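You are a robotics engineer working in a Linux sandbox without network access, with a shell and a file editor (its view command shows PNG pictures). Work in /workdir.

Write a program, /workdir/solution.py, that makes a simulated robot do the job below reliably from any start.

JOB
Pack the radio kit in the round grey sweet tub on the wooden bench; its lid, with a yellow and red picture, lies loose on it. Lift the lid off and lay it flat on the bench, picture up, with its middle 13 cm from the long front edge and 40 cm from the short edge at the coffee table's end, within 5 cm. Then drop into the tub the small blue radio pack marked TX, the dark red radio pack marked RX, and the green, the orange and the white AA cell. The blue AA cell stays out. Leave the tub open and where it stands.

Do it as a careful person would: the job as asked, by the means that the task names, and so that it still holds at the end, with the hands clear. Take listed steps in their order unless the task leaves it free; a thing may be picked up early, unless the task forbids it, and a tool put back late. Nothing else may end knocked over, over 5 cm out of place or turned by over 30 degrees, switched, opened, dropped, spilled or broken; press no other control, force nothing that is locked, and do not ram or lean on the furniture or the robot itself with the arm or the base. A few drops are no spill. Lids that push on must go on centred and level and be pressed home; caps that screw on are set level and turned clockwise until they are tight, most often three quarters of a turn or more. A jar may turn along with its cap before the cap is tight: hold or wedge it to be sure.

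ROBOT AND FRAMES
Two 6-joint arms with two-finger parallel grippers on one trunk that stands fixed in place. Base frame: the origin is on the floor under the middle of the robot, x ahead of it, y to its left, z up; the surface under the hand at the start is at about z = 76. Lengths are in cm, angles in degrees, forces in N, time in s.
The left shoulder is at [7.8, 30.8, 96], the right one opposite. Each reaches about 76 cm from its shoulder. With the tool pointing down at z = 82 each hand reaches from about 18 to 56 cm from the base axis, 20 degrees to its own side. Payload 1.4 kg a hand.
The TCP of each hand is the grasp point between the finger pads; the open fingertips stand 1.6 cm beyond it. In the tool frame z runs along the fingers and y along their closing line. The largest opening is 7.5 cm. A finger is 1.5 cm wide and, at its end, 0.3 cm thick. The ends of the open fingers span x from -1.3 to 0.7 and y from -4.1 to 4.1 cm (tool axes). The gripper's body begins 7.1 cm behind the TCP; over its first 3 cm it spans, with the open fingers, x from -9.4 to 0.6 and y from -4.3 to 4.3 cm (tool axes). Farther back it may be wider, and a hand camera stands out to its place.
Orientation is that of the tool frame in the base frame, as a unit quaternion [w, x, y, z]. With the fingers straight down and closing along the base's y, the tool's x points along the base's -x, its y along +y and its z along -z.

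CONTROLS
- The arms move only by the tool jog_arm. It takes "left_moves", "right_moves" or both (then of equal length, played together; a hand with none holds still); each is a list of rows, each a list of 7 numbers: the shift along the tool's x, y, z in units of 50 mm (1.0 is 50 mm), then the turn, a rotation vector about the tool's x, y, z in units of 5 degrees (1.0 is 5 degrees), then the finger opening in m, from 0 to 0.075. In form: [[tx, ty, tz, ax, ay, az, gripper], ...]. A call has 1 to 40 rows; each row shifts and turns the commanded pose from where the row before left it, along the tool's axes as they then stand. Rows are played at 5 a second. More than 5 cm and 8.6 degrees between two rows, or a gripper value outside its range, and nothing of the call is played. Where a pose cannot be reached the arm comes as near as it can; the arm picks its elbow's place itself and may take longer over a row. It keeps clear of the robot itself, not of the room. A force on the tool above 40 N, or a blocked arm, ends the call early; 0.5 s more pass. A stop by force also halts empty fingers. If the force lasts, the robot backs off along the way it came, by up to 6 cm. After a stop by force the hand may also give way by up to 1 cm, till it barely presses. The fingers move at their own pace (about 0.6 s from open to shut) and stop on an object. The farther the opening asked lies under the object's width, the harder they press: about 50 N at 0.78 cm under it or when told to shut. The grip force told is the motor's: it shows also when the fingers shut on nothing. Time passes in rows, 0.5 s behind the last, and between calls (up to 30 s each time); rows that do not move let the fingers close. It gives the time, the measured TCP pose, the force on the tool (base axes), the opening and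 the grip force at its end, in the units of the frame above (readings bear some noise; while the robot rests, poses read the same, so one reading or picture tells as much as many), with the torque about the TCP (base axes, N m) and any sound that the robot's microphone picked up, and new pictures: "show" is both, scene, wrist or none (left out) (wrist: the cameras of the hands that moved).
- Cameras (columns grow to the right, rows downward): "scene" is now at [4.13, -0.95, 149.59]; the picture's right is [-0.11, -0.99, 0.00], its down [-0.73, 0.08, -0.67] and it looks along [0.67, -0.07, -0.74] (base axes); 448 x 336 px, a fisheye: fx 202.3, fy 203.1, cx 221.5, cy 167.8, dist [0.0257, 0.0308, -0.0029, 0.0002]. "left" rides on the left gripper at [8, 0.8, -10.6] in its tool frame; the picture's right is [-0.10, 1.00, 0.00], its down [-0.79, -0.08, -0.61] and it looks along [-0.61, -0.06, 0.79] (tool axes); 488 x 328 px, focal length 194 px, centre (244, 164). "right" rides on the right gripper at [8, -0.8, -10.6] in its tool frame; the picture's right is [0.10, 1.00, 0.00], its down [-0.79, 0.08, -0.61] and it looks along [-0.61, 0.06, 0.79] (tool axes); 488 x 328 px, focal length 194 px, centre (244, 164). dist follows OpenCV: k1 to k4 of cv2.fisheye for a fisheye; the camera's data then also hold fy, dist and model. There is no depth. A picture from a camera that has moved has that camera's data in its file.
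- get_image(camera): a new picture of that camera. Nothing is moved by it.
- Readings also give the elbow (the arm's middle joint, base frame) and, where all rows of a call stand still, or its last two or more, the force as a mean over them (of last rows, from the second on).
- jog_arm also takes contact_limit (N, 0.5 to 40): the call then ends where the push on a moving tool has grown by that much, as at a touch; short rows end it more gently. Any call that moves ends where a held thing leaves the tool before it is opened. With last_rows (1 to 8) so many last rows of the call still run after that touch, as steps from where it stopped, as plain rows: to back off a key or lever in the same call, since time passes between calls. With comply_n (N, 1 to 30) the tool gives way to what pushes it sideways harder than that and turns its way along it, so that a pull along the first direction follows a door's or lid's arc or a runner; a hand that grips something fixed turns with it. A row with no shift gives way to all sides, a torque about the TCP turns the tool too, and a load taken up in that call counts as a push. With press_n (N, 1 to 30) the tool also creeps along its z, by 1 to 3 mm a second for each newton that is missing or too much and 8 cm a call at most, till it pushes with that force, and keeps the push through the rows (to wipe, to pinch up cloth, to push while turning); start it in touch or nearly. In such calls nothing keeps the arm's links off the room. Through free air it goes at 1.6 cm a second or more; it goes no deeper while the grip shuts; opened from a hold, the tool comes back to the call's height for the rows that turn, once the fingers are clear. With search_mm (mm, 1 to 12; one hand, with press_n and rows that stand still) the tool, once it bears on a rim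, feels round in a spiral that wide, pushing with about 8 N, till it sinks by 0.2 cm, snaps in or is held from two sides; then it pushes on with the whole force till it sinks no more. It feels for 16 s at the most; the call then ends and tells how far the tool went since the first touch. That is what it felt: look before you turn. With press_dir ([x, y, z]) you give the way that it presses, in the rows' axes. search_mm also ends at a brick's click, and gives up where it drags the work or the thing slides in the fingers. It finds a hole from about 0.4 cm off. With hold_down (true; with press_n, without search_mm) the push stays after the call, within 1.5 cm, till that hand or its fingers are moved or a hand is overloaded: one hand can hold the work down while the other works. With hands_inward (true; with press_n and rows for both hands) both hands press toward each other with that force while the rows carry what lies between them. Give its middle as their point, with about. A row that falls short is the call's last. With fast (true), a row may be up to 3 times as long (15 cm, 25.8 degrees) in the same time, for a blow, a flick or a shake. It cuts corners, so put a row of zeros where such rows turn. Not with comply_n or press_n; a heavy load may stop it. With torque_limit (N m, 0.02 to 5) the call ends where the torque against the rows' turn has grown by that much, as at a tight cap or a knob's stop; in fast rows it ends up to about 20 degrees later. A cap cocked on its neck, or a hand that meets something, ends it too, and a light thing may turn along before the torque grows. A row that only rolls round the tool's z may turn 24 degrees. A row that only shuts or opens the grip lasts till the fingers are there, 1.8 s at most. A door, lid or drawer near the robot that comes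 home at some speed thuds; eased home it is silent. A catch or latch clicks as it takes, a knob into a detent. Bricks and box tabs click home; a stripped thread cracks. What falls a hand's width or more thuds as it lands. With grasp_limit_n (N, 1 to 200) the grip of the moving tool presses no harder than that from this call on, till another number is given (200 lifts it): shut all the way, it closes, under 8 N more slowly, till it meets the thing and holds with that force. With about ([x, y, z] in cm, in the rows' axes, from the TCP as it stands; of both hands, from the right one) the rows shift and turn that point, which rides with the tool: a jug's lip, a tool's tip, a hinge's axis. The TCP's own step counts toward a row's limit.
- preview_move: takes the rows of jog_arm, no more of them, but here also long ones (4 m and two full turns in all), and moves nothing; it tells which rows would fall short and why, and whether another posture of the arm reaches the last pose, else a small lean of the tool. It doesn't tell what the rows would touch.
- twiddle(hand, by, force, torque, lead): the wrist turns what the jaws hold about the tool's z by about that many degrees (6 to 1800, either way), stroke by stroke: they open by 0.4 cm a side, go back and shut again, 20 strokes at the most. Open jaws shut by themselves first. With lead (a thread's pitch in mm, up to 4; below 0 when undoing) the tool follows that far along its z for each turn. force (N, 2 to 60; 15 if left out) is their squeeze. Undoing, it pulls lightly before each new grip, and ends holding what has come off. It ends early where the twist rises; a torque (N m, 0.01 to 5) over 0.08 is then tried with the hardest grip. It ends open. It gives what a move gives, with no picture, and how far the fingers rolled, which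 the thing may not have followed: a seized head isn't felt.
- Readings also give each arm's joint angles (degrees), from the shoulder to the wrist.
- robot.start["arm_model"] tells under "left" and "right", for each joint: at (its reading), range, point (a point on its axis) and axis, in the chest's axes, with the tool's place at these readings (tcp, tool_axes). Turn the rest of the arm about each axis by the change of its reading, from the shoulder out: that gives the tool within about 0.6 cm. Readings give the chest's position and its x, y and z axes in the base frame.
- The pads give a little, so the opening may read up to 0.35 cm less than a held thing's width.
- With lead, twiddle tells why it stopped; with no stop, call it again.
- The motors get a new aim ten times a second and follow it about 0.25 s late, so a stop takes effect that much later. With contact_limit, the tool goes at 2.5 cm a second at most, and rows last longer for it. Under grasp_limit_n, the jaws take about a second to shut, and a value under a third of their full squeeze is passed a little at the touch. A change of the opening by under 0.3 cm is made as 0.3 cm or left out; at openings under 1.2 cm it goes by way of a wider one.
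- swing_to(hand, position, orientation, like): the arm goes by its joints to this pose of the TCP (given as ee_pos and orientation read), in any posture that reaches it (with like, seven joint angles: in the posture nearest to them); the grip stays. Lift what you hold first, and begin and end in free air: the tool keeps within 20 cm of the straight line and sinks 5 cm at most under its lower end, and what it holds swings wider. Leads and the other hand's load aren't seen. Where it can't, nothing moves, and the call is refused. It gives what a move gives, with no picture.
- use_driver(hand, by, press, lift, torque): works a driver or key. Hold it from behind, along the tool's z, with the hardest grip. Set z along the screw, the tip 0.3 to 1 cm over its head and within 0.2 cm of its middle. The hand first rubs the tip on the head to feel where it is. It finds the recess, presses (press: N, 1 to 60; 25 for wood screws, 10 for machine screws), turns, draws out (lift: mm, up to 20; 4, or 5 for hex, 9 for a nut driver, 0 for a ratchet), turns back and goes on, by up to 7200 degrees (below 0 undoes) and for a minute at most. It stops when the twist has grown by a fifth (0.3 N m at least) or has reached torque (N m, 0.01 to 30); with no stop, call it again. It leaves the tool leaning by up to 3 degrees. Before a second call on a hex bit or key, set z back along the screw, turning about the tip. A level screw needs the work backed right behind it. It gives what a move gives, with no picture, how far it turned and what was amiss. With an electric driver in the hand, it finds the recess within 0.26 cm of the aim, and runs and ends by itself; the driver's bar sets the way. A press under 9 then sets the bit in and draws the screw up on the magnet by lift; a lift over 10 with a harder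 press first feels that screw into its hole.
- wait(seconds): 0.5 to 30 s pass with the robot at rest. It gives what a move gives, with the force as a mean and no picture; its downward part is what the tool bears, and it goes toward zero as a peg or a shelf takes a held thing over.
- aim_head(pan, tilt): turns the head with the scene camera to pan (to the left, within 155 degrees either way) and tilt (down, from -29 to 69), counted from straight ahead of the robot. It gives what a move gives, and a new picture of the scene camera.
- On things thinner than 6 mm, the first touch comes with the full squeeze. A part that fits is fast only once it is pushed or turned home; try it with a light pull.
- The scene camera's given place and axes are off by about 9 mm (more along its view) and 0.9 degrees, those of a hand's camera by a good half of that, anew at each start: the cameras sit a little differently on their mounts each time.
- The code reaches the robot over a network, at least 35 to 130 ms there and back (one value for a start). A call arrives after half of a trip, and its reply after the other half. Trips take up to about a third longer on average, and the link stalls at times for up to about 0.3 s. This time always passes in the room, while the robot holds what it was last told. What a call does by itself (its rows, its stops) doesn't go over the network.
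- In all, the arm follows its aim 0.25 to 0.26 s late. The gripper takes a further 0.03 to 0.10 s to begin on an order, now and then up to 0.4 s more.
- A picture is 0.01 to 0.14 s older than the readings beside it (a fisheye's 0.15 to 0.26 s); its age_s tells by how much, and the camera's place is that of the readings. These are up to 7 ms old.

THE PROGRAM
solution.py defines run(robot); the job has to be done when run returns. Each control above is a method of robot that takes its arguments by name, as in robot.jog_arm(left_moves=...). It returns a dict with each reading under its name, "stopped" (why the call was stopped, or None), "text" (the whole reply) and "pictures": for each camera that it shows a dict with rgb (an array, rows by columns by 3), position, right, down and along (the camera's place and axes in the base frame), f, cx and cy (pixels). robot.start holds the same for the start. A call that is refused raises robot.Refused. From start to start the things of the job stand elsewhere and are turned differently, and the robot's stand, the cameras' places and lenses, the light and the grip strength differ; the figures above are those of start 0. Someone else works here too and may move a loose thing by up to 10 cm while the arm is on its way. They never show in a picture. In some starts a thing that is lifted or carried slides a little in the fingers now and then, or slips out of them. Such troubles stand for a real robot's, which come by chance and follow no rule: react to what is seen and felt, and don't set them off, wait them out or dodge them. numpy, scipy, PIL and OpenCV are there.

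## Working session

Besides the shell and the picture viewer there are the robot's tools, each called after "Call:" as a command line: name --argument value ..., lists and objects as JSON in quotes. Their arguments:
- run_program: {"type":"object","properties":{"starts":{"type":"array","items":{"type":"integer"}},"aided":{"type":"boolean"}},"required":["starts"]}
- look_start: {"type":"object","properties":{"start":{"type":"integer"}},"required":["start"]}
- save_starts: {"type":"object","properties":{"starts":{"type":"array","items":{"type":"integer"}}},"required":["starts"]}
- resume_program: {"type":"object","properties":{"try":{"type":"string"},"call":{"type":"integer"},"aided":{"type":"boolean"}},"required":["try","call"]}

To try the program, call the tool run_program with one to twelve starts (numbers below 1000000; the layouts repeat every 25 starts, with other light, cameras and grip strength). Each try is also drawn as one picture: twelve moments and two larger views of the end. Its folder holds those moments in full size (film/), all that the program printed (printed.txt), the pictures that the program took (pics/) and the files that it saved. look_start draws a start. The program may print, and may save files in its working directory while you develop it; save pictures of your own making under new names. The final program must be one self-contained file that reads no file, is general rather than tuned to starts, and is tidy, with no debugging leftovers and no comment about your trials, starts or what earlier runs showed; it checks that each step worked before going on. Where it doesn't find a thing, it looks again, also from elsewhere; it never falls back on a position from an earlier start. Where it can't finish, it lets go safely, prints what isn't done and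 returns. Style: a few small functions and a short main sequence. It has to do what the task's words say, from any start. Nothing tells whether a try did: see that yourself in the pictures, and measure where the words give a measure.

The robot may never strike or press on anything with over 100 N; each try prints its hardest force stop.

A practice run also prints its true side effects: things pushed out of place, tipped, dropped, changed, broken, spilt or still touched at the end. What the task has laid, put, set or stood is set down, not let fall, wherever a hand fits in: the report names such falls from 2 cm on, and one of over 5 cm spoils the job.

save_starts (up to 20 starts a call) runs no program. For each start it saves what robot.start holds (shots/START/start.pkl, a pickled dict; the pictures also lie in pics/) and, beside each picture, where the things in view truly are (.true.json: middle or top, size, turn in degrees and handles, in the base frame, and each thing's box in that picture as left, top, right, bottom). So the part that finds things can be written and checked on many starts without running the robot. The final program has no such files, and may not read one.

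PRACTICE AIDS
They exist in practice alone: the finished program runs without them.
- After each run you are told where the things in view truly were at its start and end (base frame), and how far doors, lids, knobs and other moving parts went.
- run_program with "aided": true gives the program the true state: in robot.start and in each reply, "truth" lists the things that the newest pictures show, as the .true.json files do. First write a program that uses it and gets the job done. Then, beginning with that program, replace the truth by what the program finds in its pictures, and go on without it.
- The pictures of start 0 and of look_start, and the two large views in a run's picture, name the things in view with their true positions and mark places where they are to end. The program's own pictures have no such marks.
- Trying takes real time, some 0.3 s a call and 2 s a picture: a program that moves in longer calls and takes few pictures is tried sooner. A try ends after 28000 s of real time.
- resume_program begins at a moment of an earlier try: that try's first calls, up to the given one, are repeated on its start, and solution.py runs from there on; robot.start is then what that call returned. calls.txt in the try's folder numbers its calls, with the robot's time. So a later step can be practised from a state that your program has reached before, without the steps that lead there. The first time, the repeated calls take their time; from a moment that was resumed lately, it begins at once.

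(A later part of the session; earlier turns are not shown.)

```bash
cd /workdir; ls; wc -l dev/prog.py; cat dev/prog.py
```

```text
cams.py
dev
pics
runs
shots
show_truth.py
solution.py
start0
688 dev/prog.py
"""Pack the radio kit: lay the tub's lid aside, then put two radio packs and three cells in the tub.

Lengths are in cm and angles in degrees, in the robot's base frame.
"""
from collections import namedtuple

import cv2
import numpy as np
from scipy.optimize import least_squares
from scipy.spatial.transform import Rotation
from scipy.stats import siegelslopes

UP = np.array([0.0, 0.0, 1.0])
BENCH_Z, CARRY_Z = 76.0, 88.0
FRONT_FACE = 1.1  # so much the bench's front face adds to its top in the head camera's view
RIM_Z, RIM_RADIUS = 81.0, 8.6
LID_THICKNESS, PICTURE_RADIUS = 0.5, 7.85
LID_FROM_FRONT, LID_FROM_END, LID_TOLERANCE = 13.0, 40.0, 2.5
LID_BEARING = 45.0  # the hand comes at the lid's overhanging edge this way

SHOULDERS = {"left": np.array([6.0, 30.0, 96.0]), "right": np.array([6.0, -30.0, 96.0])}
SHOULDER_OFFSET, ARM_LENGTH, WRIST_LENGTH, WRIST_BEND = 2.0, 51.6, 7.4, 97.0
WRIST_IN_TOOL = np.array([-4.35, 0.0, -16.7])
LIGHT_PRESS = 4  # N
PARKING = {"left": ((14, 56, 100), 60), "right": ((30, -50, 98), -20)}
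OPEN_TIPS = np.array([[0.5, -3.9, 1.6], [0.5, 3.9, 1.6]])
HEAD_AIMS = [(15, 58), (25, 52), (5, 50)]
LOOKOUTS = [(33, -24, 97), (44, -30, 94), (42, -12, 94), (32, -44, 95), (30, -6, 94), (38, 8, 95)]

# length: of the coloured part. berth: where it is let go, to the left of and short of the tub's middle, and how high.
Item = namedtuple("Item", "name colour is_pack length width height opening berth")
ITEMS = [
    Item("TX pack", "blue", True, 7.3, 3.3, 2.7, 5.0, (3.5, 0.7, 78.1)),
    Item("RX pack", "red", True, 7.3, 3.3, 2.7, 5.0, (-0.7, 0.7, 78.1)),
    Item("green cell", "green", False, 4.4, 1.4, 1.4, 3.4, (-5.3, 0.5, 78.3)),
    Item("orange cell", "orange", False, 4.4, 1.4, 1.4, 3.4, (-3.9, 0.5, 78.9)),
    Item("white cell", "grey", False, 4.4, 1.4, 1.4, 3.4, (-4.6, 0.5, 79.7)),
]

# The map onto which pictures are laid as if seen from above.
GRID = 0.15
MAP = np.array([15.0, -75.0]) + GRID * np.indices((400, 1080)).transpose(1, 2, 0)


class Trouble(Exception):
    """The job cannot go on."""


# ---------------------------------------------------------------- geometry

def unit(bearing):
    return np.array([np.cos(np.radians(bearing)), np.sin(np.radians(bearing)), 0.0])


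def bearing_of(vector):
    return np.degrees(np.arctan2(vector[1], vector[0]))


def apart(a, b):
    """Level distance between two points."""
    return np.hypot(a[0] - b[0], a[1] - b[1])


def at(point, z):
    return np.array([point[0], point[1], z])


def aligned(line, bearing):
    """The direction along this line that is nearest to the bearing."""
    return bearing + (line - bearing + 90) % 180 - 90


def turn(axis, angle):
    return Rotation.from_rotvec(np.radians(angle) * np.asarray(axis, float)).as_matrix()


def downward(yaw, lean=0.0):
    """Tool axes with the fingers down, leaning forward along the yaw and closing across it."""
    return turn(UP, yaw) @ turn([0, 1, 0], 180 - lean)


def sideways(pitch):
    """Tool axes for the lid: one finger above the other, pointing down by the pitch."""
    along = turn(unit(LID_BEARING + 90), pitch) @ unit(LID_BEARING)
    across = unit(LID_BEARING - 90)
    return np.c_[across, np.cross(along, across), along]


# ---------------------------------------------------------------- seeing

class View:
    """A picture with its camera, sorted into colours that are judged against the bench's wood."""

    def __init__(self, picture):
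        self.position = np.array(picture["position"])
        self.axes = np.array([picture[key] for key in ("right", "down", "along")])
        self.focal = np.array([picture["f"], picture.get("fy", picture["f"])])
        self.middle = np.array([picture["cx"], picture["cy"]])
        self.fisheye = picture.get("dist")
        rgb = cv2.GaussianBlur(picture["rgb"].astype("f4"), (0, 0), 0.7) + 4
        red, yellow = np.log(rgb[..., 0] / rgb[..., 1]), np.log(rgb[..., 1] / rgb[..., 2])
        light = rgb.max(axis=2)
        wood = (light > 100) & (light < 252) & (red > 0.03) & (red < 0.4) & (yellow > 0.18) & (yellow < 0.55)
        if wood.sum() > 500:
            red, yellow = red - np.median(red[wood]) + 0.17, yellow - np.median(yellow[wood]) + 0.32
        self.light = light = light / np.median(light[wood] if wood.any() else light)
        self.masks = {
            "wood": (red > -0.05) & (red < 0.36) & (yellow > 0.19) & (yellow - red < 0.33) & (light > 0.3),
            "grey": (abs(red) < 0.18) & (abs(yellow - 0.02) < 0.17) & (light > 0.3),
            "blue": (red + yellow < -0.2) & (yellow < 0),
            "red": (red > 0.3) & (yellow < 0.2) & (light < 0.75),
            "green": (red < -0.15) & (yellow > 0.15),
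            "orange": (red > 0.25) & (red + yellow > 0.88) & (yellow > red),
            "warm": ((yellow > 0.17) | (red > 0.25)) & (light > 0.45),
            "gaudy": ((yellow - red > 0.35) | (red > 0.33)) & (light > 0.55),
        }
        self.masks["tinted"] = self.masks["blue"] | self.masks["red"]

    def pixels(self, points):
        local = (points - self.position) @ self.axes.T
        if self.fisheye is None:
            scale = 1 / np.maximum(local[..., 2], 1e-3)
        else:
            radius = np.hypot(local[..., 0], local[..., 1]) + 1e-9
            angle = np.arctan2(radius, local[..., 2])
            scale = angle * np.polyval([*self.fisheye[::-1], 1], angle ** 2) / radius
        return self.middle + self.focal * local[..., :2] * scale[..., None]

    def rays(self, pixels):
        """Unit sight lines through pixels of a hand camera."""
        rays = np.c_[(pixels - self.middle) / self.focal, np.ones(len(pixels))] @ self.axes
        return rays / np.linalg.norm(rays, axis=1, keepdims=True)

    def from_above(self, z, image):
        """The image laid onto the map at height z."""
        pixels = self.pixels(np.dstack([MAP, np.full(MAP.shape[:2], z)])).astype("f4")
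        return cv2.remap(image.astype("f4"), pixels, None, cv2.INTER_LINEAR)

    def areas(self, z, *colours):
        """Where these colours lie on the map at height z."""
        layers = self.from_above(z, np.dstack([self.masks[colour] for colour in colours]))
        return np.moveaxis(np.atleast_3d(layers) > 0.5, -1, 0).astype("u1", order="C")


class Bench:
    """The bench's front corner at the coffee table's end, and the directions of its edges."""

    def __init__(self, corner, slope):
        self.corner = corner
        self.axes = np.array([[1.0, -slope], [-slope, -1.0]]) / np.hypot(1, slope)
        self.lid_goal = at(corner + np.array([LID_FROM_FRONT, LID_FROM_END]) @ self.axes, BENCH_Z)

    def holds(self, points, margin=0.0):
        """Whether points lie over the free front strip of the bench."""
        depth, along = np.moveaxis((points[..., :2] - self.corner) @ self.axes.T, -1, 0)
        return (depth > -margin) & (depth < 32 + margin) & (along > -margin) & (along < 120 + margin)


def disc(radius):
    size = 2 * round(radius / GRID) + 1
    return cv2.getStructuringElement(cv2.MORPH_ELLIPSE, (size, size))


def opened(mask, radius):
    """The mask without its parts that are narrower than a disc of that radius."""
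    return cv2.morphologyEx(mask, cv2.MORPH_OPEN, disc(radius))


def closed(mask, radius):
    """The mask with its gaps filled that are narrower than a disc of that radius."""
    return cv2.morphologyEx(mask, cv2.MORPH_CLOSE, disc(radius))


def outlines(mask):
    return cv2.findContours(mask.astype("u1"), cv2.RETR_EXTERNAL, cv2.CHAIN_APPROX_NONE)[0]


def find_bench(view):
    """The bench, from the head camera. The coffee table is at its left end."""
    wood, = view.areas(BENCH_Z, "wood")
    found = outlines(opened(wood, 2.0))
    if not found:
        return None
    top = cv2.fillPoly(np.zeros(wood.shape, "u1"), [max(found, key=cv2.contourArea)], 1)
    xs, ys = MAP[:, 0, 0], MAP[0, :, 1]
    columns = top.sum(axis=0) * GRID > 15
    if columns.sum() * GRID < 70:
        return None
    slope, front = siegelslopes(xs[top.argmax(axis=0)][columns][::5] + FRONT_FACE, ys[columns][::5])
    depth = xs - front - slope * ys[columns].max()
    rows = (depth > 4) & (depth < 22)
    if not rows.any() or abs(slope) > 0.2:
        return None
    end = np.median(ys[::-1][top[rows, ::-1].argmax(axis=1)] + slope * depth[rows])
    return Bench(np.array([front + slope * end, end]), slope) if end < ys[-1] - 3 else None


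def find_rings(view, region, z, rings, least):
    """The place in that region of the map that best fits rings of (colour, inner radius, outer radius, weight)."""
    score = 0
    for colour, inner, outer, weight in rings:
        reach = np.arange(-round(outer / GRID), round(outer / GRID) + 1) * GRID
        radius = np.hypot(*np.meshgrid(reach, reach))
        ring = ((radius >= inner) & (radius <= outer)).astype("f4")
        score += weight * cv2.filter2D(view.from_above(z, view.masks[colour]), -1, ring / ring.sum())
    best = np.unravel_index((score * region).argmax(), score.shape)
    return at(MAP[best], z) if score[best] > least else None


def find_lid(view, bench, z):
    """A gaudy picture within a grey ring, from the head camera."""
    rings = [("gaudy", 0, 6, 1), ("gaudy", 8, 11, -1), ("grey", 8.1, 9.3, 0.5), ("grey", 6, 7.5, -0.5)]
    return find_rings(view, bench.holds(MAP), z, rings, 0.45)


def find_tub(view, near):
    """The open tub's grey inside near that place, from the head camera."""
    rings = [("grey", 0, RIM_RADIUS, 1), ("grey", RIM_RADIUS, RIM_RADIUS + 2, -1)]
    return find_rings(view, np.linalg.norm(MAP - near[:2], axis=2) < 12, RIM_Z, rings, 0.55)


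def round_edge(view, colour, core, guess, radius):
    """Outline pixels of the patch of this colour near the guess that has the most of the core colour."""
    ring = np.array([guess + (radius + 6) * unit(angle) for angle in range(0, 360, 10)])
    near = np.zeros(view.light.shape, "u1")
    cv2.fillConvexPoly(near, cv2.convexHull(view.pixels(ring).clip(-2000, 2000).astype("i4")), 1)
    near = cv2.dilate(near, np.ones((31, 31), "u1"))
    patches = cv2.morphologyEx(near & view.masks[colour], cv2.MORPH_OPEN, np.ones((3, 3), "u1"))
    labels = cv2.connectedComponents(patches)[1]
    votes = labels[view.masks[core] & (labels > 0)]
    if not len(votes):
        return np.zeros((0, 2))
    edge = outlines(labels == np.bincount(votes).argmax())[0][::2, 0]
    return edge[cv2.erode(near, np.ones((7, 7), "u1"), borderValue=0)[edge[:, 1], edge[:, 0]] > 0]


def fit_circle(view, colour, core, guess, radius, tcp):
    """Middle of a level circle near the guess, from a hand camera. The hand's true tilt is fitted along."""
    edge = round_edge(view, colour, core, guess, radius)
    if len(edge) < 40:
        return None
    rays = np.array([view.rays(edge + step) for step in ((0, 0), (1, 0), (0, 1))])

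    def misfit(change):
        tilt = turn([*change[3:], 0], 1)
        sights, eye = rays @ tilt.T, tcp + tilt @ (view.position - tcp) - guess - change[:3]
        spokes = eye[2] * sights[..., :2] - sights[..., 2:] * eye[:2]
        off = np.linalg.norm(spokes, axis=2) + radius * sights[..., 2]
        return off[0] / (np.hypot(*(off[1:] - off[0])) + 1e-9), spokes[0]

    def cost(change, slack):
        off = misfit(change)[0]
        return np.r_[np.sign(off) * np.sqrt(np.log1p((off / slack) ** 2) * 100 / len(off)), change / [5, 5, 1, 4, 4]]

    change = np.zeros(5)
    for slack in (12, 4, 1.5):
        change = least_squares(cost, change, args=(slack,)).x
    off, spokes = misfit(change)
    close = abs(off) < 2
    sectors = len(set(bearing_of(spokes[close].T) // 10))
    good = sectors >= 22 and close.sum() > (off > 2).sum() and abs(change[2]) < 3 and np.hypot(*change[3:]) < 12
    return guess + change[:3] if good else None


def find_item(view, item, tub):
    """Patches that look like the item lying on the wood, as (middle, bearing of its length), the best first."""
    z = BENCH_Z + item.height / 2
    patch, grey, wood, tinted = view.areas(z, item.colour, "grey", "wood", "tinted")
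    light = view.from_above(z, view.light)
    wall = cv2.dilate(opened(grey, 1.8), disc(GRID)) & (np.linalg.norm(MAP - tub[:2], axis=2) < RIM_RADIUS + 8)
    patch = opened(patch & ~wall, GRID)
    if item.is_pack:  # its lettering belongs to it, its narrow plug does not
        patch = opened(closed(patch | (cv2.dilate(patch, disc(2.5)) & grey & ~wall), 0.6), 0.9)
    found = []
    for outline in outlines(closed(patch, 0.45)):
        if not 0.3 < cv2.contourArea(outline) * GRID ** 2 / (item.length * item.width) < 3:
            continue
        body = cv2.fillConvexPoly(np.zeros_like(patch), cv2.convexHull(outline), 1)
        inside, around = body > 0, cv2.dilate(body, disc(1.3)) > cv2.dilate(body, disc(0.3))
        middle, on_wood = at(MAP[inside].mean(axis=0), z), (wood | wall)[around].mean()
        spread, directions = np.linalg.eigh(np.cov(MAP[inside].T))
        width, length = np.sqrt(13 * spread)
        misfit = np.hypot(np.log(length / item.length), np.log(width / item.width))
        grazing = apart(middle, view.position) > 3 * (view.position[2] - z)
        if misfit > (0.45 if item.is_pack else 0.7) or length < 1.6 * width or on_wood < 0.54 or grazing or not wood[around].any():
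            continue
        if not item.is_pack:
            shade = light / np.median(light[around & (wood > 0)])
            capped = shade[(inside | around) & (light > 0)].min() < 0.6
            white = np.percentile(shade[inside], 75) > 0.87 and tinted[inside | around].mean() < 0.02
            if not capped or (item.colour == "grey" and not white):
                continue
        found.append((misfit - on_wood, middle, bearing_of(directions[:, 1])))
    return [place[1:] for place in sorted(found, key=lambda place: place[0])]


def shows_in_tub(view, item, tub):
    """Whether a hand camera above the tub sees the item's colour inside it."""
    patch, tinted = view.areas(BENCH_Z + 1.5, item.colour, "tinted")
    patch &= np.linalg.norm(MAP - tub[:2], axis=2) < RIM_RADIUS
    if item.colour == "grey" and patch.any():  # brighter than the tub around it, and not a pack's lettering
        light = view.from_above(BENCH_Z + 1.5, view.light)
        shade = np.maximum(cv2.dilate(cv2.erode(light * patch, disc(0.9)), disc(3)), np.median(light[patch > 0]))
        patch &= (light > 1.3 * shade) & (closed(opened(tinted, GRID), 1.0) == 0)
    return any(cv2.contourArea(outline) * GRID ** 2 > 0.9 for outline in outlines(opened(patch, 0.3)))


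def find_lens(picture, light, tcp, axes):
    """The hand camera's place in the tool frame, from where the open fingertips show dark in the image 'light'."""
    view, sums = View(picture), np.zeros((3, 4))
    for tip, (u, v) in zip(OPEN_TIPS, view.pixels(tcp + OPEN_TIPS @ axes.T).astype(int)):
        window = cv2.GaussianBlur(light, (0, 0), 0.7)[v - 35:v + 50, u - 40:u + 40]
        dark = window < (np.percentile(window[-8:], 10) + np.median(window[:15])) / 2
< truncated lines 324-363 >
... else axes
        self.opening = self.opening if opening is None else opening
        for _ in range(5):
            reply = self.robot.jog_arm(**{self.side + "_moves": self.rows_to(tcp, axes, step)}, **options)
            self.read(reply)
            if reply["stopped"] and "left the tool" not in reply["stopped"]:
                return False
            cut_short = reply["stopped"] or any("out of reach" in key for key in reply)
            if not cut_short and (within is None or np.linalg.norm(self.tcp - tcp) < within):
                return True
        return np.linalg.norm(self.tcp - tcp) < 2 * (within or 0.5)

    def press(self, seconds):
        """Creep along the fingers till they bear lightly on something."""
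        rows = [[0] * 6 + [self.opening / 100]] * (5 * seconds)
        self.read(self.robot.jog_arm(**{self.side + "_moves": rows}, press_n=LIGHT_PRESS))

    def bearing(self, point):
        return bearing_of(point - SHOULDERS[self.side])

    def reaches(self, tcp, axes):
        """Whether the arm is long enough for this pose and its wrist bends far enough."""
        wrist = tcp + axes @ WRIST_IN_TOOL - SHOULDERS[self.side]
        outward = unit(bearing_of(wrist))
        dip = np.arctan2(-axes[2, 2], axes[:, 2] @ outward)
        x, z = wrist @ outward - SHOULDER_OFFSET - WRIST_LENGTH * np.cos(dip), wrist[2] + WRIST_LENGTH * np.sin(dip)
        stretch = np.hypot(x, z) / ARM_LENGTH
        return stretch < 0.975 and np.degrees(np.arctan2(z, x) - np.arccos(stretch) + dip) < WRIST_BEND

    def overhand(self, point, yaw, gap=0.0, lean=20.0):
        """Tool axes for coming at the point from that gap above it.

        The lean keeps the fingers' slanted backs off the tub's rim. It is less near the trunk,
        and the hand leans outward too where it would not reach otherwise.
        """
        lean = min(lean, max(3 * (apart(point, SHOULDERS[self.side]) - 24), 6))
        for outward in range(0, 36, 2):
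            axes = turn(unit(self.bearing(point) + 90), -outward) @ downward(yaw, lean)
            if self.reaches(point, axes) and self.reaches(point - gap * axes[:, 2], axes):
                break
        return axes

    def rise(self, ahead=0.0):
        """Up to the carrying height and that far ahead, but inward as far as the arm needs."""
        if self.tcp[2] < CARRY_Z - 1.5:
            top = at(self.tcp + ahead * unit(0), CARRY_Z)
            ways = [top - inward * unit(self.bearing(top)) for inward in range(15)]
            self.move(next((way for way in ways if self.reaches(way, self.axes)), top), step=2, within=1.2)

    def park(self):
        self.rise()
        place, yaw = PARKING[self.side]
        self.move(place, downward(yaw))

    def holds(self, *widths):
        """Whether the shut fingers have stopped on something of about these widths."""
        return self.opening == 0 and max(min(widths) - 0.6, 0.15) < self.width < max(widths) + 0.6

    def picture(self):
        return self.robot.get_image(camera=self.side)["pictures"][self.side]

    def look(self):
        return View({**self.picture(), "position": self.tcp + self.axes @ self.lens})


def calibrate(hand):
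    """Find the hand camera's true place. Of several pictures the brightest pixels leave only the fingers dark."""
    light = hand.robot.start["pictures"][hand.side]["rgb"].max(axis=2)
    for shift in ((0, 0, 0), (-2, 10, -4), (4, 20, -6)):
        place, yaw = PARKING[hand.side]
        hand.move(np.add(place, shift), downward(yaw), opening=7.5)
        picture = hand.picture()
        light = np.maximum(light, picture["rgb"].max(axis=2))
        hand.lens = find_lens(picture, light.astype("f4"), hand.tcp, hand.axes)
        if hand.lens is not None:
            return
    hand.lens = (picture["position"] - hand.tcp) @ hand.axes


# ---------------------------------------------------------------- the lid

def overview(robot, home=None):
    """The bench, the lid and the tub as the head camera sees them.

    home is where the lid first lay. The tub is None while the lid lies on it.
    """
    for pan, tilt in HEAD_AIMS:
        view = View(robot.aim_head(pan=pan, tilt=tilt)["pictures"]["scene"])
        bench = find_bench(view)
        lid = None if bench is None else find_lid(view, bench, RIM_Z + LID_THICKNESS)
        if lid is None:
            continue
        if home is None or apart(lid, home) < RIM_RADIUS:
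            return bench, lid, None
        lid, tub = find_lid(view, bench, BENCH_Z + LID_THICKNESS), find_tub(view, home)
        if lid is not None:
            return bench, lid, home if tub is None else tub
    raise Trouble("the bench and the lid are not in view")


def sight_lid(hand, guess):
    """The middle of the lid's top, as the hand finds it from just before the pinch."""
    way, lid = unit(LID_BEARING), None
    hand.move(guess - 14 * way + 13 * UP, sideways(50), opening=4)
    for height, pitch in ((10, 38), (7, 30), (8, 34)):
        hand.move(guess - 13.5 * way + height * UP, sideways(pitch), step=2)
        seen = fit_circle(hand.look(), "warm", "gaudy", at(guess, RIM_Z + LID_THICKNESS), PICTURE_RADIUS, hand.tcp)
        if seen is not None:
            if lid is not None and apart(seen, lid) < 1.5:
                return seen
            guess = lid = seen
    return lid


def lift_lid(hand, lid):
    """Slip one finger under the overhang, tip the lid up to the fingers' slope, pinch it and lift it off."""
    way = unit(LID_BEARING)
    for back, height, pitch, opening, step, within in (
            (12.5, 1.2, 28, 4.0, 1.5, 0.4), (9.5, 0.0, 28, 4.0, 1.0, 0.3), (7.8, -0.2, 28, 4.0, 1.0, 0.3),
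            (7.7, 1.4, 25, 2.1, 0.5, 0.4), (7.4, 3.2, 22, 1.5, 0.5, 0.4), (7.1, 5.6, 20, 0.0, 0.6, None)):
        if not hand.move(lid - back * way + height * UP, sideways(pitch), opening, step, within):
            hand.move(lid - 12.5 * way + UP, sideways(28), opening=4, step=0.6)
            return False
    hand.move(lid - 7.1 * way + 10 * UP, sideways(18), step=1, within=1.0)
    return hand.holds(LID_THICKNESS)


def lay_lid(hand, goal):
    """Set the held lid's far edge on the bench, lower its near edge on one finger and draw the finger out."""
    way, axes = unit(LID_BEARING), sideways(42)
    hand.move(goal - 7.1 * way + 15 * UP, sideways(22), step=2)
    hand.move(goal - 7.1 * way + 10.5 * UP, sideways(24), step=1, within=0.6)
    if not hand.holds(LID_THICKNESS):
        return
    hand.move(goal - 7.1 * way + 7.0 * UP, sideways(24), step=0.7)
    hand.move(opening=2.5)
    low = goal - 7.7 * way + 0.6 * UP - axes @ [0, 1.75, 1.6]
    hand.move(low, axes, opening=3.5, step=0.7)
    hand.move(low - 4 * way + 0.3 * UP, axes, step=0.7, within=0.8)


def withdraw(hand):
    """From the sideways pose back to parking."""
    hand.move(at(hand.tcp, 93), sideways(42))
    hand.move((34, -10, 97), downward(20, 20))
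    hand.park()


def slide_lid(hand, lid, goal):
    """Press lightly on the lid's middle and slide it to the goal."""
    above = at(lid, RIM_Z + 3.5)
    axes = hand.overhand(above, hand.bearing(lid), lean=0)
    hand.move(above + 7 * UP, hand.overhand(above + 7 * UP, hand.bearing(lid), lean=0), opening=2)
    if hand.move(above, axes, step=2, within=0.8):
        hand.press(seconds=5)
        hand.move(hand.tcp + at(goal - lid, 0), axes, step=0.6, press_n=LIGHT_PRESS)
    hand.park()


def set_lid_aside(robot, left, right):
    """Bring the lid to its place. Gives the last overview."""
    bench, lid, tub = overview(robot)
    home = lid
    overhanging = home - unit(LID_BEARING)
    for _ in range(8):
        if tub is None and apart(lid, overhanging) > 2:
            slide_lid(left, lid, overhanging)
        elif tub is None:
            seen = sight_lid(right, lid)
            if seen is not None and lift_lid(right, seen):
                lay_lid(right, at(seen + bench.lid_goal - lid, BENCH_Z + 0.7 * (seen[2] - lid[2])))
            withdraw(right)
        elif apart(lid, bench.lid_goal) > LID_TOLERANCE:
            slide_lid(left, lid, bench.lid_goal)
        else:
            break
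        bench, lid, tub = overview(robot, home)
    return bench, lid, tub


# ---------------------------------------------------------------- the kit

class Tub:
    """The open tub, as the hand finds it from where it lets things go."""

    def __init__(self, hand, guess):
        self.hand, self.middle, self.yaw = hand, guess, hand.bearing(guess)
        hand.move(opening=0)
        for short, z in ((6, 92), (4, 94), (8, 90)):
            if self.look(short, z)[1]:
                return
        raise Trouble("the hand camera does not find the tub")

    def look(self, short=4, z=CARRY_Z + 1):
        """Look in from above. Gives the view and whether the rim was found in it."""
        hand, place = self.hand, at(self.middle - short * unit(self.yaw), z)
        hand.move(place, hand.overhand(place, self.yaw), step=2.5)
        view = hand.look()
        seen = fit_circle(view, "grey", "grey", at(self.middle, RIM_Z), RIM_RADIUS, hand.tcp)
        if seen is not None:
            self.middle = seen
        return view, seen is not None

    def contains(self, item):
        return shows_in_tub(self.look()[0], item, self.middle)

    def clearance(self, point, opening):
        """The shift that keeps open fingers above this point outside the rim."""
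        lack = RIM_RADIUS + opening / 2 + 1.7 - apart(point, self.middle)
        return np.clip(lack, 0, 3) * unit(bearing_of(point - self.middle))


def close_in(hand, item, tub, middle, yaw):
    """Come down on the item, looking at each step. Gives its place, or None if it is not where it was."""
    gaps = [12.0, 7.5, 4.8] if item.is_pack else [12.0, 7.0, 4.0]
    for gap in gaps + gaps[-1:] * 2:
        axes = hand.overhand(middle, yaw, gap)
        hover = middle - gap * axes[:, 2] + tub.clearance(middle, item.opening)
        if not hand.move(hover, axes, item.opening, step=gap / 4, within=gap / 12):
            return None
        seen = [place for place in find_item(hand.look(), item, tub.middle) if apart(place[0], middle) < 0.8 * gap - 1.5]
        if not seen:
            return None
        off, (middle, line) = apart(seen[0][0], middle), seen[0]
        turned, yaw = aligned(line, yaw) - yaw, aligned(line, yaw)
        if gap == gaps[-1] and off < 0.6 and abs(turned) < 8:
            break
    return middle, yaw


def locate(hand, item, tub, lookout, is_free):
    """Look for the item from the lookout and close in on it. Gives its place, or None."""
    hand.rise()
    hand.move(lookout, hand.overhand(np.array(lookout), hand.bearing(lookout), lean=0), opening=0)
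    for middle, line in [place for place in find_item(hand.look(), item, tub.middle) if is_free(place[0])][:2]:
        place = close_in(hand, item, tub, middle, aligned(line, hand.bearing(middle)))
        if place is not None:
            return place
        hand.rise()
    return None


def grasp(hand, item, tub, middle, yaw, deeper):
    """Take the item: a pack by its upper half, a cell with the fingertips down at the bench."""
    axes = hand.overhand(middle, yaw, gap=4.5)

    def place(opening, height):
        lowest = min((axes @ [x, y * opening / 2, 1.6])[2] for x in (-0.7, 0.7) for y in (-1, 1))
        return middle + axes[:, 2] * (BENCH_Z + height - lowest - middle[2]) / axes[2, 2]

    aside = tub.clearance(middle, item.opening)
    if aside.any():  # come in from the side, below the rim
        hover = place(item.opening, (item.height + RIM_Z - BENCH_Z) / 2)
        hand.move(hover + aside, axes, step=0.6, within=0.4)
        hand.move(hover, axes, step=0.4, within=0.4)
    if item.is_pack:
        reached = hand.move(place(item.opening, 0.7 - deeper), axes, step=0.6, within=0.5)
    else:
        reached = (hand.move(place(item.opening, 0.5), axes, step=0.6, within=0.4)
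                   and hand.move(place(2.2, -0.35 - deeper), axes, opening=2.2, step=0.4))
    if reached:
        hand.move(opening=0, grasp_limit_n=25)
    if not hand.holds(item.width, item.height):
        hand.move(opening=item.opening)
    elif middle[0] < tub.middle[0] - 5 and abs(middle[1] - tub.middle[1]) > RIM_RADIUS + 5:
        hand.move(hand.tcp + 2.5 * UP, step=1)  # leave the bench's edge while the item is still low
        hand.rise(ahead=tub.middle[0] - 3 - middle[0])
    hand.rise()
    return hand.holds(item.width, item.height)


def put_in(hand, item, tub):
    """Lower the held item to its berth in the tub and let it go. False if it was lost on the way."""
    tub.look()
    left, short, z = item.berth
    berth = at(tub.middle + left * unit(tub.yaw + 90) - short * unit(tub.yaw), z)
    axes = hand.overhand(at(berth, 85), tub.yaw)
    tcp = berth - axes[:, 2] * (1.2 if item.is_pack else 0.7)
    hand.move(at(tcp, 85), axes, step=1.5, within=0.4)
    held = hand.holds(item.width, item.height)
    if held:
        hand.move(tcp, axes, step=0.6, contact_limit=10)
        hand.move(opening=hand.width + 1.1)
    hand.rise()
    return held


def pack(hand, item, tub, is_free):
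    """Get one item into the tub, trying again if it is moved, missed or lost."""
    misses = unseen = 0
    for lookout in LOOKOUTS * 3:
        place = locate(hand, item, tub, lookout, is_free)
        unseen = unseen + 1 if place is None else 0
        if unseen > len(LOOKOUTS):
            break
        if place is None:
            continue
        if not grasp(hand, item, tub, *place, deeper=0.3 * min(misses, 2)):
            misses += 1
        elif put_in(hand, item, tub) and tub.contains(item):
            return True
    return tub.contains(item)


# ---------------------------------------------------------------- the job

def let_go(hand):
    """Lower what the hand may still hold before opening, then park."""
    if hand.opening == 0 and hand.width > 0.15:
        hand.move(at(hand.tcp, BENCH_Z + 3), step=0.6, contact_limit=15)
        hand.move(opening=min(hand.width + 1.5, 7.5))
    hand.park()


def run(robot):
    left, right = Hand(robot, "left"), Hand(robot, "right")
    done = {"lid": False, **{item.name: False for item in ITEMS}}
    try:
        left.park()
        calibrate(right)
        bench, lid, tub = set_lid_aside(robot, left, right)
        if tub is None:
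            raise Trouble("the lid is still on the tub")
        done["lid"] = apart(lid, bench.lid_goal) < 2 * LID_TOLERANCE
        tub = Tub(right, tub)

        def is_free(point):
            return bench.holds(point, margin=5) and apart(point, tub.middle) > 7 and apart(point, lid) > 11

        for item in ITEMS:
            done[item.name] = pack(right, item, tub, is_free)
    except (Trouble, robot.Refused) as trouble:
        print("Stopped:", trouble)
    let_go(right)
    missing = [name for name in done if not done[name]]
    print("Not done: " + ", ".join(missing) if missing else "The kit is packed and the lid lies at its place.")
```

```bash
cd /workdir; cat dev/mk.sh; cat dev/shim.py; cat dev/inj_wall.py; cat dev/ed.py; ls runs/018_start35 runs/018_start35/pics | head -80
```

```text
#!/bin/bash
# mk.sh [final] [extra.py]
cd /workdir/dev
if [ "$1" = final ]; then cp prog.py ../solution.py; else cat prog.py shim.py $1 > ../solution.py; fi
python -c "import ast;ast.parse(open('/workdir/solution.py').read())" && wc -l ../solution.py


# ======== development shim (not part of the final program)
import pickle as _pk, sys as _sys, time as _time
np.set_printoptions(precision=2, suppress=True, linewidth=220, legacy='1.25')
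_LOG, _T, _OUT, _N = [], {}, [], [0]
def _p(*a): _OUT.append(f'{_N[0]:3d} ' + ' '.join(str(x) for x in a))
class _Robot:
    def __init__(s, r): s.r, s.start, s.Refused = r, r.start, r.Refused; s.note(r.start)
    def note(s, r):
        for t in r.get('truth', []): _T[t['name']] = t
    def __getattr__(s, n):
        def f(**k):
            r = getattr(s.r, n)(**k); _N[0] += 1; s.note(r); s.last = r
            x = [(k, r[k]) for k in r if 'sound' in k or 'hear' in k or 'reach' in k or 'short' in k]
            if r.get('stopped') or x: _p('   !!', r.get('stopped') or '', x or '')
            return r
        return f
def _wrap(name, show):
    f = globals()[name]
    def g(*a, **k):
        r = f(*a, **k); _p(name, show(r, *a, **k)); return r
    globals()[name] = g
_NAMES = dict(zip([i.name for i in ITEMS], ['radio transmitter', 'radio receiver', 'green AA cell', 'orange AA cell', 'white AA cell']))
def _tr(n):
    t = _T.get(_NAMES.get(n, n)); return f"| true {t['centre']} {(t['yaw'] + 180) % 180 - 90:.0f} t{t['tilt']}" if t else ''
def _inhand(s):
    t = _T.get(_NAMES.get(_CUR[0], 'sweet tub lid'))
    return f"held {((t['centre'] - s.tcp) @ s.axes).round(1)} t{t['tilt']}" if t and s.opening == 0 and s.width > 0.2 else ''
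_mv = Hand.move
def _move(s, tcp=None, axes=None, opening=None, step=3.0, within=None, **o):
    t = s.tcp if tcp is None else np.array(tcp, float); n = _N[0]; ok = _mv(s, tcp, axes, opening, step, within, **o); r = s.robot.last
    _p('  mv', _sys._getframe(1).f_code.co_name, 'x%d' % (_N[0] - n), s.tcp, 'err', s.tcp - t, 'w', s.width, 'F', r[s.side + '_ft_force'], '' if ok else 'FAIL', _inhand(s)); return ok
Hand.move = _move
_lk = Hand.look
def _look(s):
    pic = {**s.picture(), "position": s.tcp + s.axes @ s.lens}
    _LOG.append((_N[0], _sys._getframe(1).f_code.co_name, _CUR[0], pic, s.tcp, s.axes, dict(_T))); return View(pic)
Hand.look = _look
_CUR = ['']
_pack = pack
def pack(hand, item, *a, **k):
    _CUR[0] = item.name; _p('=====', item.name); r = _pack(hand, item, *a, **k); _p('packed', r, _tr(item.name)); return r
_wrap('find_lens', lambda r, *a: r)
_wrap('overview', lambda r, *a: f"corner {r[0].corner} goal {r[0].lid_goal} lid {r[1]} tub {r[2]} {_tr('sweet tub lid')} {_tr('sweet tub')}")
_wrap('fit_circle', lambda r, v, c, *a: f"{r} {_tr('sweet tub' if c == 'grey' else 'sweet tub lid')}")
_wrap('find_item', lambda r, v, i, *a: f"{[(p[0][:2], round(aligned(p[1], 0))) for p in r]} {_tr(i.name)}".replace('array', ''))
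_wrap('shows_in_tub', lambda r, v, i, t: f"{r} {_tr(i.name)}")
_wrap('grasp', lambda r, h, i, *a, **k: f"{r} {_tr(i.name)}")
_wrap('put_in', lambda r, h, i, *a: r)
_wrap('lift_lid', lambda r, *a: r)
_run = run
def run(robot):
    try: _run(_Robot(robot))
    finally:
        _pk.dump(_LOG, open('log.pkl', 'wb')); open('trace.txt', 'w').write('\n'.join(_OUT) + '\n')

# ======== development drop injector
_ARM = {}
def _drop_rows(hand, rows, when):
    """open the fingers from the first row at which when(tcp) holds"""
    p, R = hand.tcp.copy(), hand.axes.copy()
    for k, r in enumerate(rows):
        p = p + R @ np.array(r[:3]) * 5; R = R @ turn(np.array(r[3:6]), 5)
        if when(p):
            _p('   !! INJECT drop at', p)
            return rows[:k] + [q[:6] + [min(hand.width + 2.5, 7.5) / 100] for q in rows[k:] + rows[-1:] * 2] + rows[-1:] * 3
_rt = Hand.rows_to
def _rows(s, tcp, axes, step):
    rows = _rt(s, tcp, axes, step)
    if _ARM.get('when') and s.side == 'right' and s.opening == 0 and s.width > 0.2:
        new = _drop_rows(s, rows, _ARM['when'])
        if new: _ARM['when'] = None; return new[:40]
    return rows
Hand.rows_to = _rows
def _rng(robot): return np.random.default_rng(int(abs(sum(robot.start['right_ee_pos']) * 1000)))
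_put = put_in
def put_in(hand, item, tub):
    if _ARM.get(item.name): return _put(hand, item, tub)
    _ARM[item.name] = 1; g = _ARM.setdefault('g', _rng(hand.robot))
    az = g.uniform(-150, -55); t = _T[_NAMES[item.name]]; c = np.array(_T['sweet tub']['centre'])
    spot = at(c + (8.9 + item.width / 2 + g.uniform(0.3, 1.0)) * unit(az), 76 + item.height / 2 + 0.3)
    axes = hand.overhand(spot, aligned(az + 90 + g.uniform(-15, 15), hand.bearing(spot)), 8)
    hand.move(at(spot, 88), axes, within=0.5)
    off = np.array(_T[_NAMES[item.name]]['centre']) - hand.tcp
    hand.move(spot - off + 2 * unit(az), axes, step=0.8); hand.move(spot - off, axes, step=0.4); hand.move(opening=hand.width + 0.5)
    _p('   !! INJECT at wall'); hand.rise()
    return False
class Ed:
    def __init__(s,f='/workdir/dev/prog.py'):s.f=f;s.t=open(f).read()
    def rep(s,a,b):
        assert a in s.t,a
        s.t=s.t.replace(a,b)
    def cut(s,a,b,new):
        i=s.t.index(a);j=s.t.index(b,i+1);s.t=s.t[:i]+new+s.t[j:]
    def save(s):open(s.f,'w').write(s.t)
runs/018_start35:
calls.txt
film
film.png
log.pkl
pics
printed.txt
solution.py
trace.txt

runs/018_start35/pics:
000_left.json
000_left.png
000_right.json
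000_right.png
000_scene.json
000_scene.png
004_right.json
004_right.png
005_scene.json
005_scene.png
009_right.json
009_right.png
011_right.json
011_right.png
038_scene.json
038_scene.png
042_right.json
042_right.png
044_right.json
044_right.png
046_right.json
046_right.png
049_right.json
049_right.png
051_right.json
051_right.png
066_right.json
066_right.png
068_right.json
068_right.png
071_right.json
071_right.png
073_right.json
073_right.png
089_right.json
089_right.png
092_right.json
092_right.png
094_right.json
094_right.png
096_right.json
096_right.png
099_right.json
099_right.png
101_right.json
101_right.png
103_right.json
103_right.png
105_right.json
105_right.png
108_right.json
108_right.png
110_right.json
110_right.png
112_right.json
112_right.png
116_right.json
116_right.png
130_right.json
130_right.png
133_right.json
133_right.png
135_right.json
135_right.png
137_right.json
137_right.png
146_right.json
146_right.png
149_right.json
```

```bash
cd /workdir; sed -n 318,368p dev/prog.py
```

```text
        pixel = [columns[rows <= rows.min() + 1].mean() + u - 40, rows.min() + v - 35]
        ray = view.rays(np.array([pixel]))[0] @ axes
        across = np.eye(3) - np.outer(ray, ray)
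        sums += np.c_[across, across @ tip]
    lens = np.linalg.solve(sums[:, :3], sums[:, 3])
    rays_meet = np.linalg.norm(across @ (tip - lens)) < 0.2
    return lens if rays_meet and np.linalg.norm(lens - (view.position - tcp) @ axes) < 3 else None


# ---------------------------------------------------------------- moving

class Hand:
    """One arm, moved from its measured pose, since the soft joints leave it short of the command."""

    def __init__(self, robot, side):
        self.robot, self.side = robot, side
        self.opening, self.lens = 7.5, None
        self.read(robot.start)

    def read(self, reply):
        w, *xyz = reply[self.side + "_orientation"]
        self.axes = Rotation.from_quat([*xyz, w]).as_matrix()
        self.tcp = np.array(reply[self.side + "_ee_pos"])
        self.width = reply[self.side + "_gripper_width"]

    def rows_to(self, tcp, axes, step):
        shift, spin = tcp - self.tcp, Rotation.from_matrix(self.axes.T @ axes).as_rotvec(degrees=True)
        count = int(min(max(np.linalg.norm(shift) / step, np.linalg.norm(spin) / min(4 * step, 8)), 38)) + 1
        grip = self.opening / 100
        rows = [[*shift @ self.axes @ turn(spin, k / count) / count / 5, *spin / count / 5, grip] for k in range(count)]
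        return np.array(rows + [[0] * 6 + [grip]]).tolist()

    def move(self, tcp=None, axes=None, opening=None, step=3.0, within=None, **options):
        """Go straight there, correcting till it is within that distance. False if it is blocked or stays short."""
        tcp = self.tcp if tcp is None else np.array(tcp, float)
        axes = self.axes if axes is None else axes
        self.opening = self.opening if opening is None else opening
        for _ in range(5):
            reply = self.robot.jog_arm(**{self.side + "_moves": self.rows_to(tcp, axes, step)}, **options)
            self.read(reply)
            if reply["stopped"] and "left the tool" not in reply["stopped"]:
                return False
            cut_short = reply["stopped"] or any("out of reach" in key for key in reply)
            if not cut_short and (within is None or np.linalg.norm(self.tcp - tcp) < within):
                return True
        return np.linalg.norm(self.tcp - tcp) < 2 * (within or 0.5)

    def press(self, seconds):
        """Creep along the fingers till they bear lightly on something."""
        rows = [[0] * 6 + [self.opening / 100]] * (5 * seconds)
        self.read(self.robot.jog_arm(**{self.side + "_moves": rows}, press_n=LIGHT_PRESS))
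```

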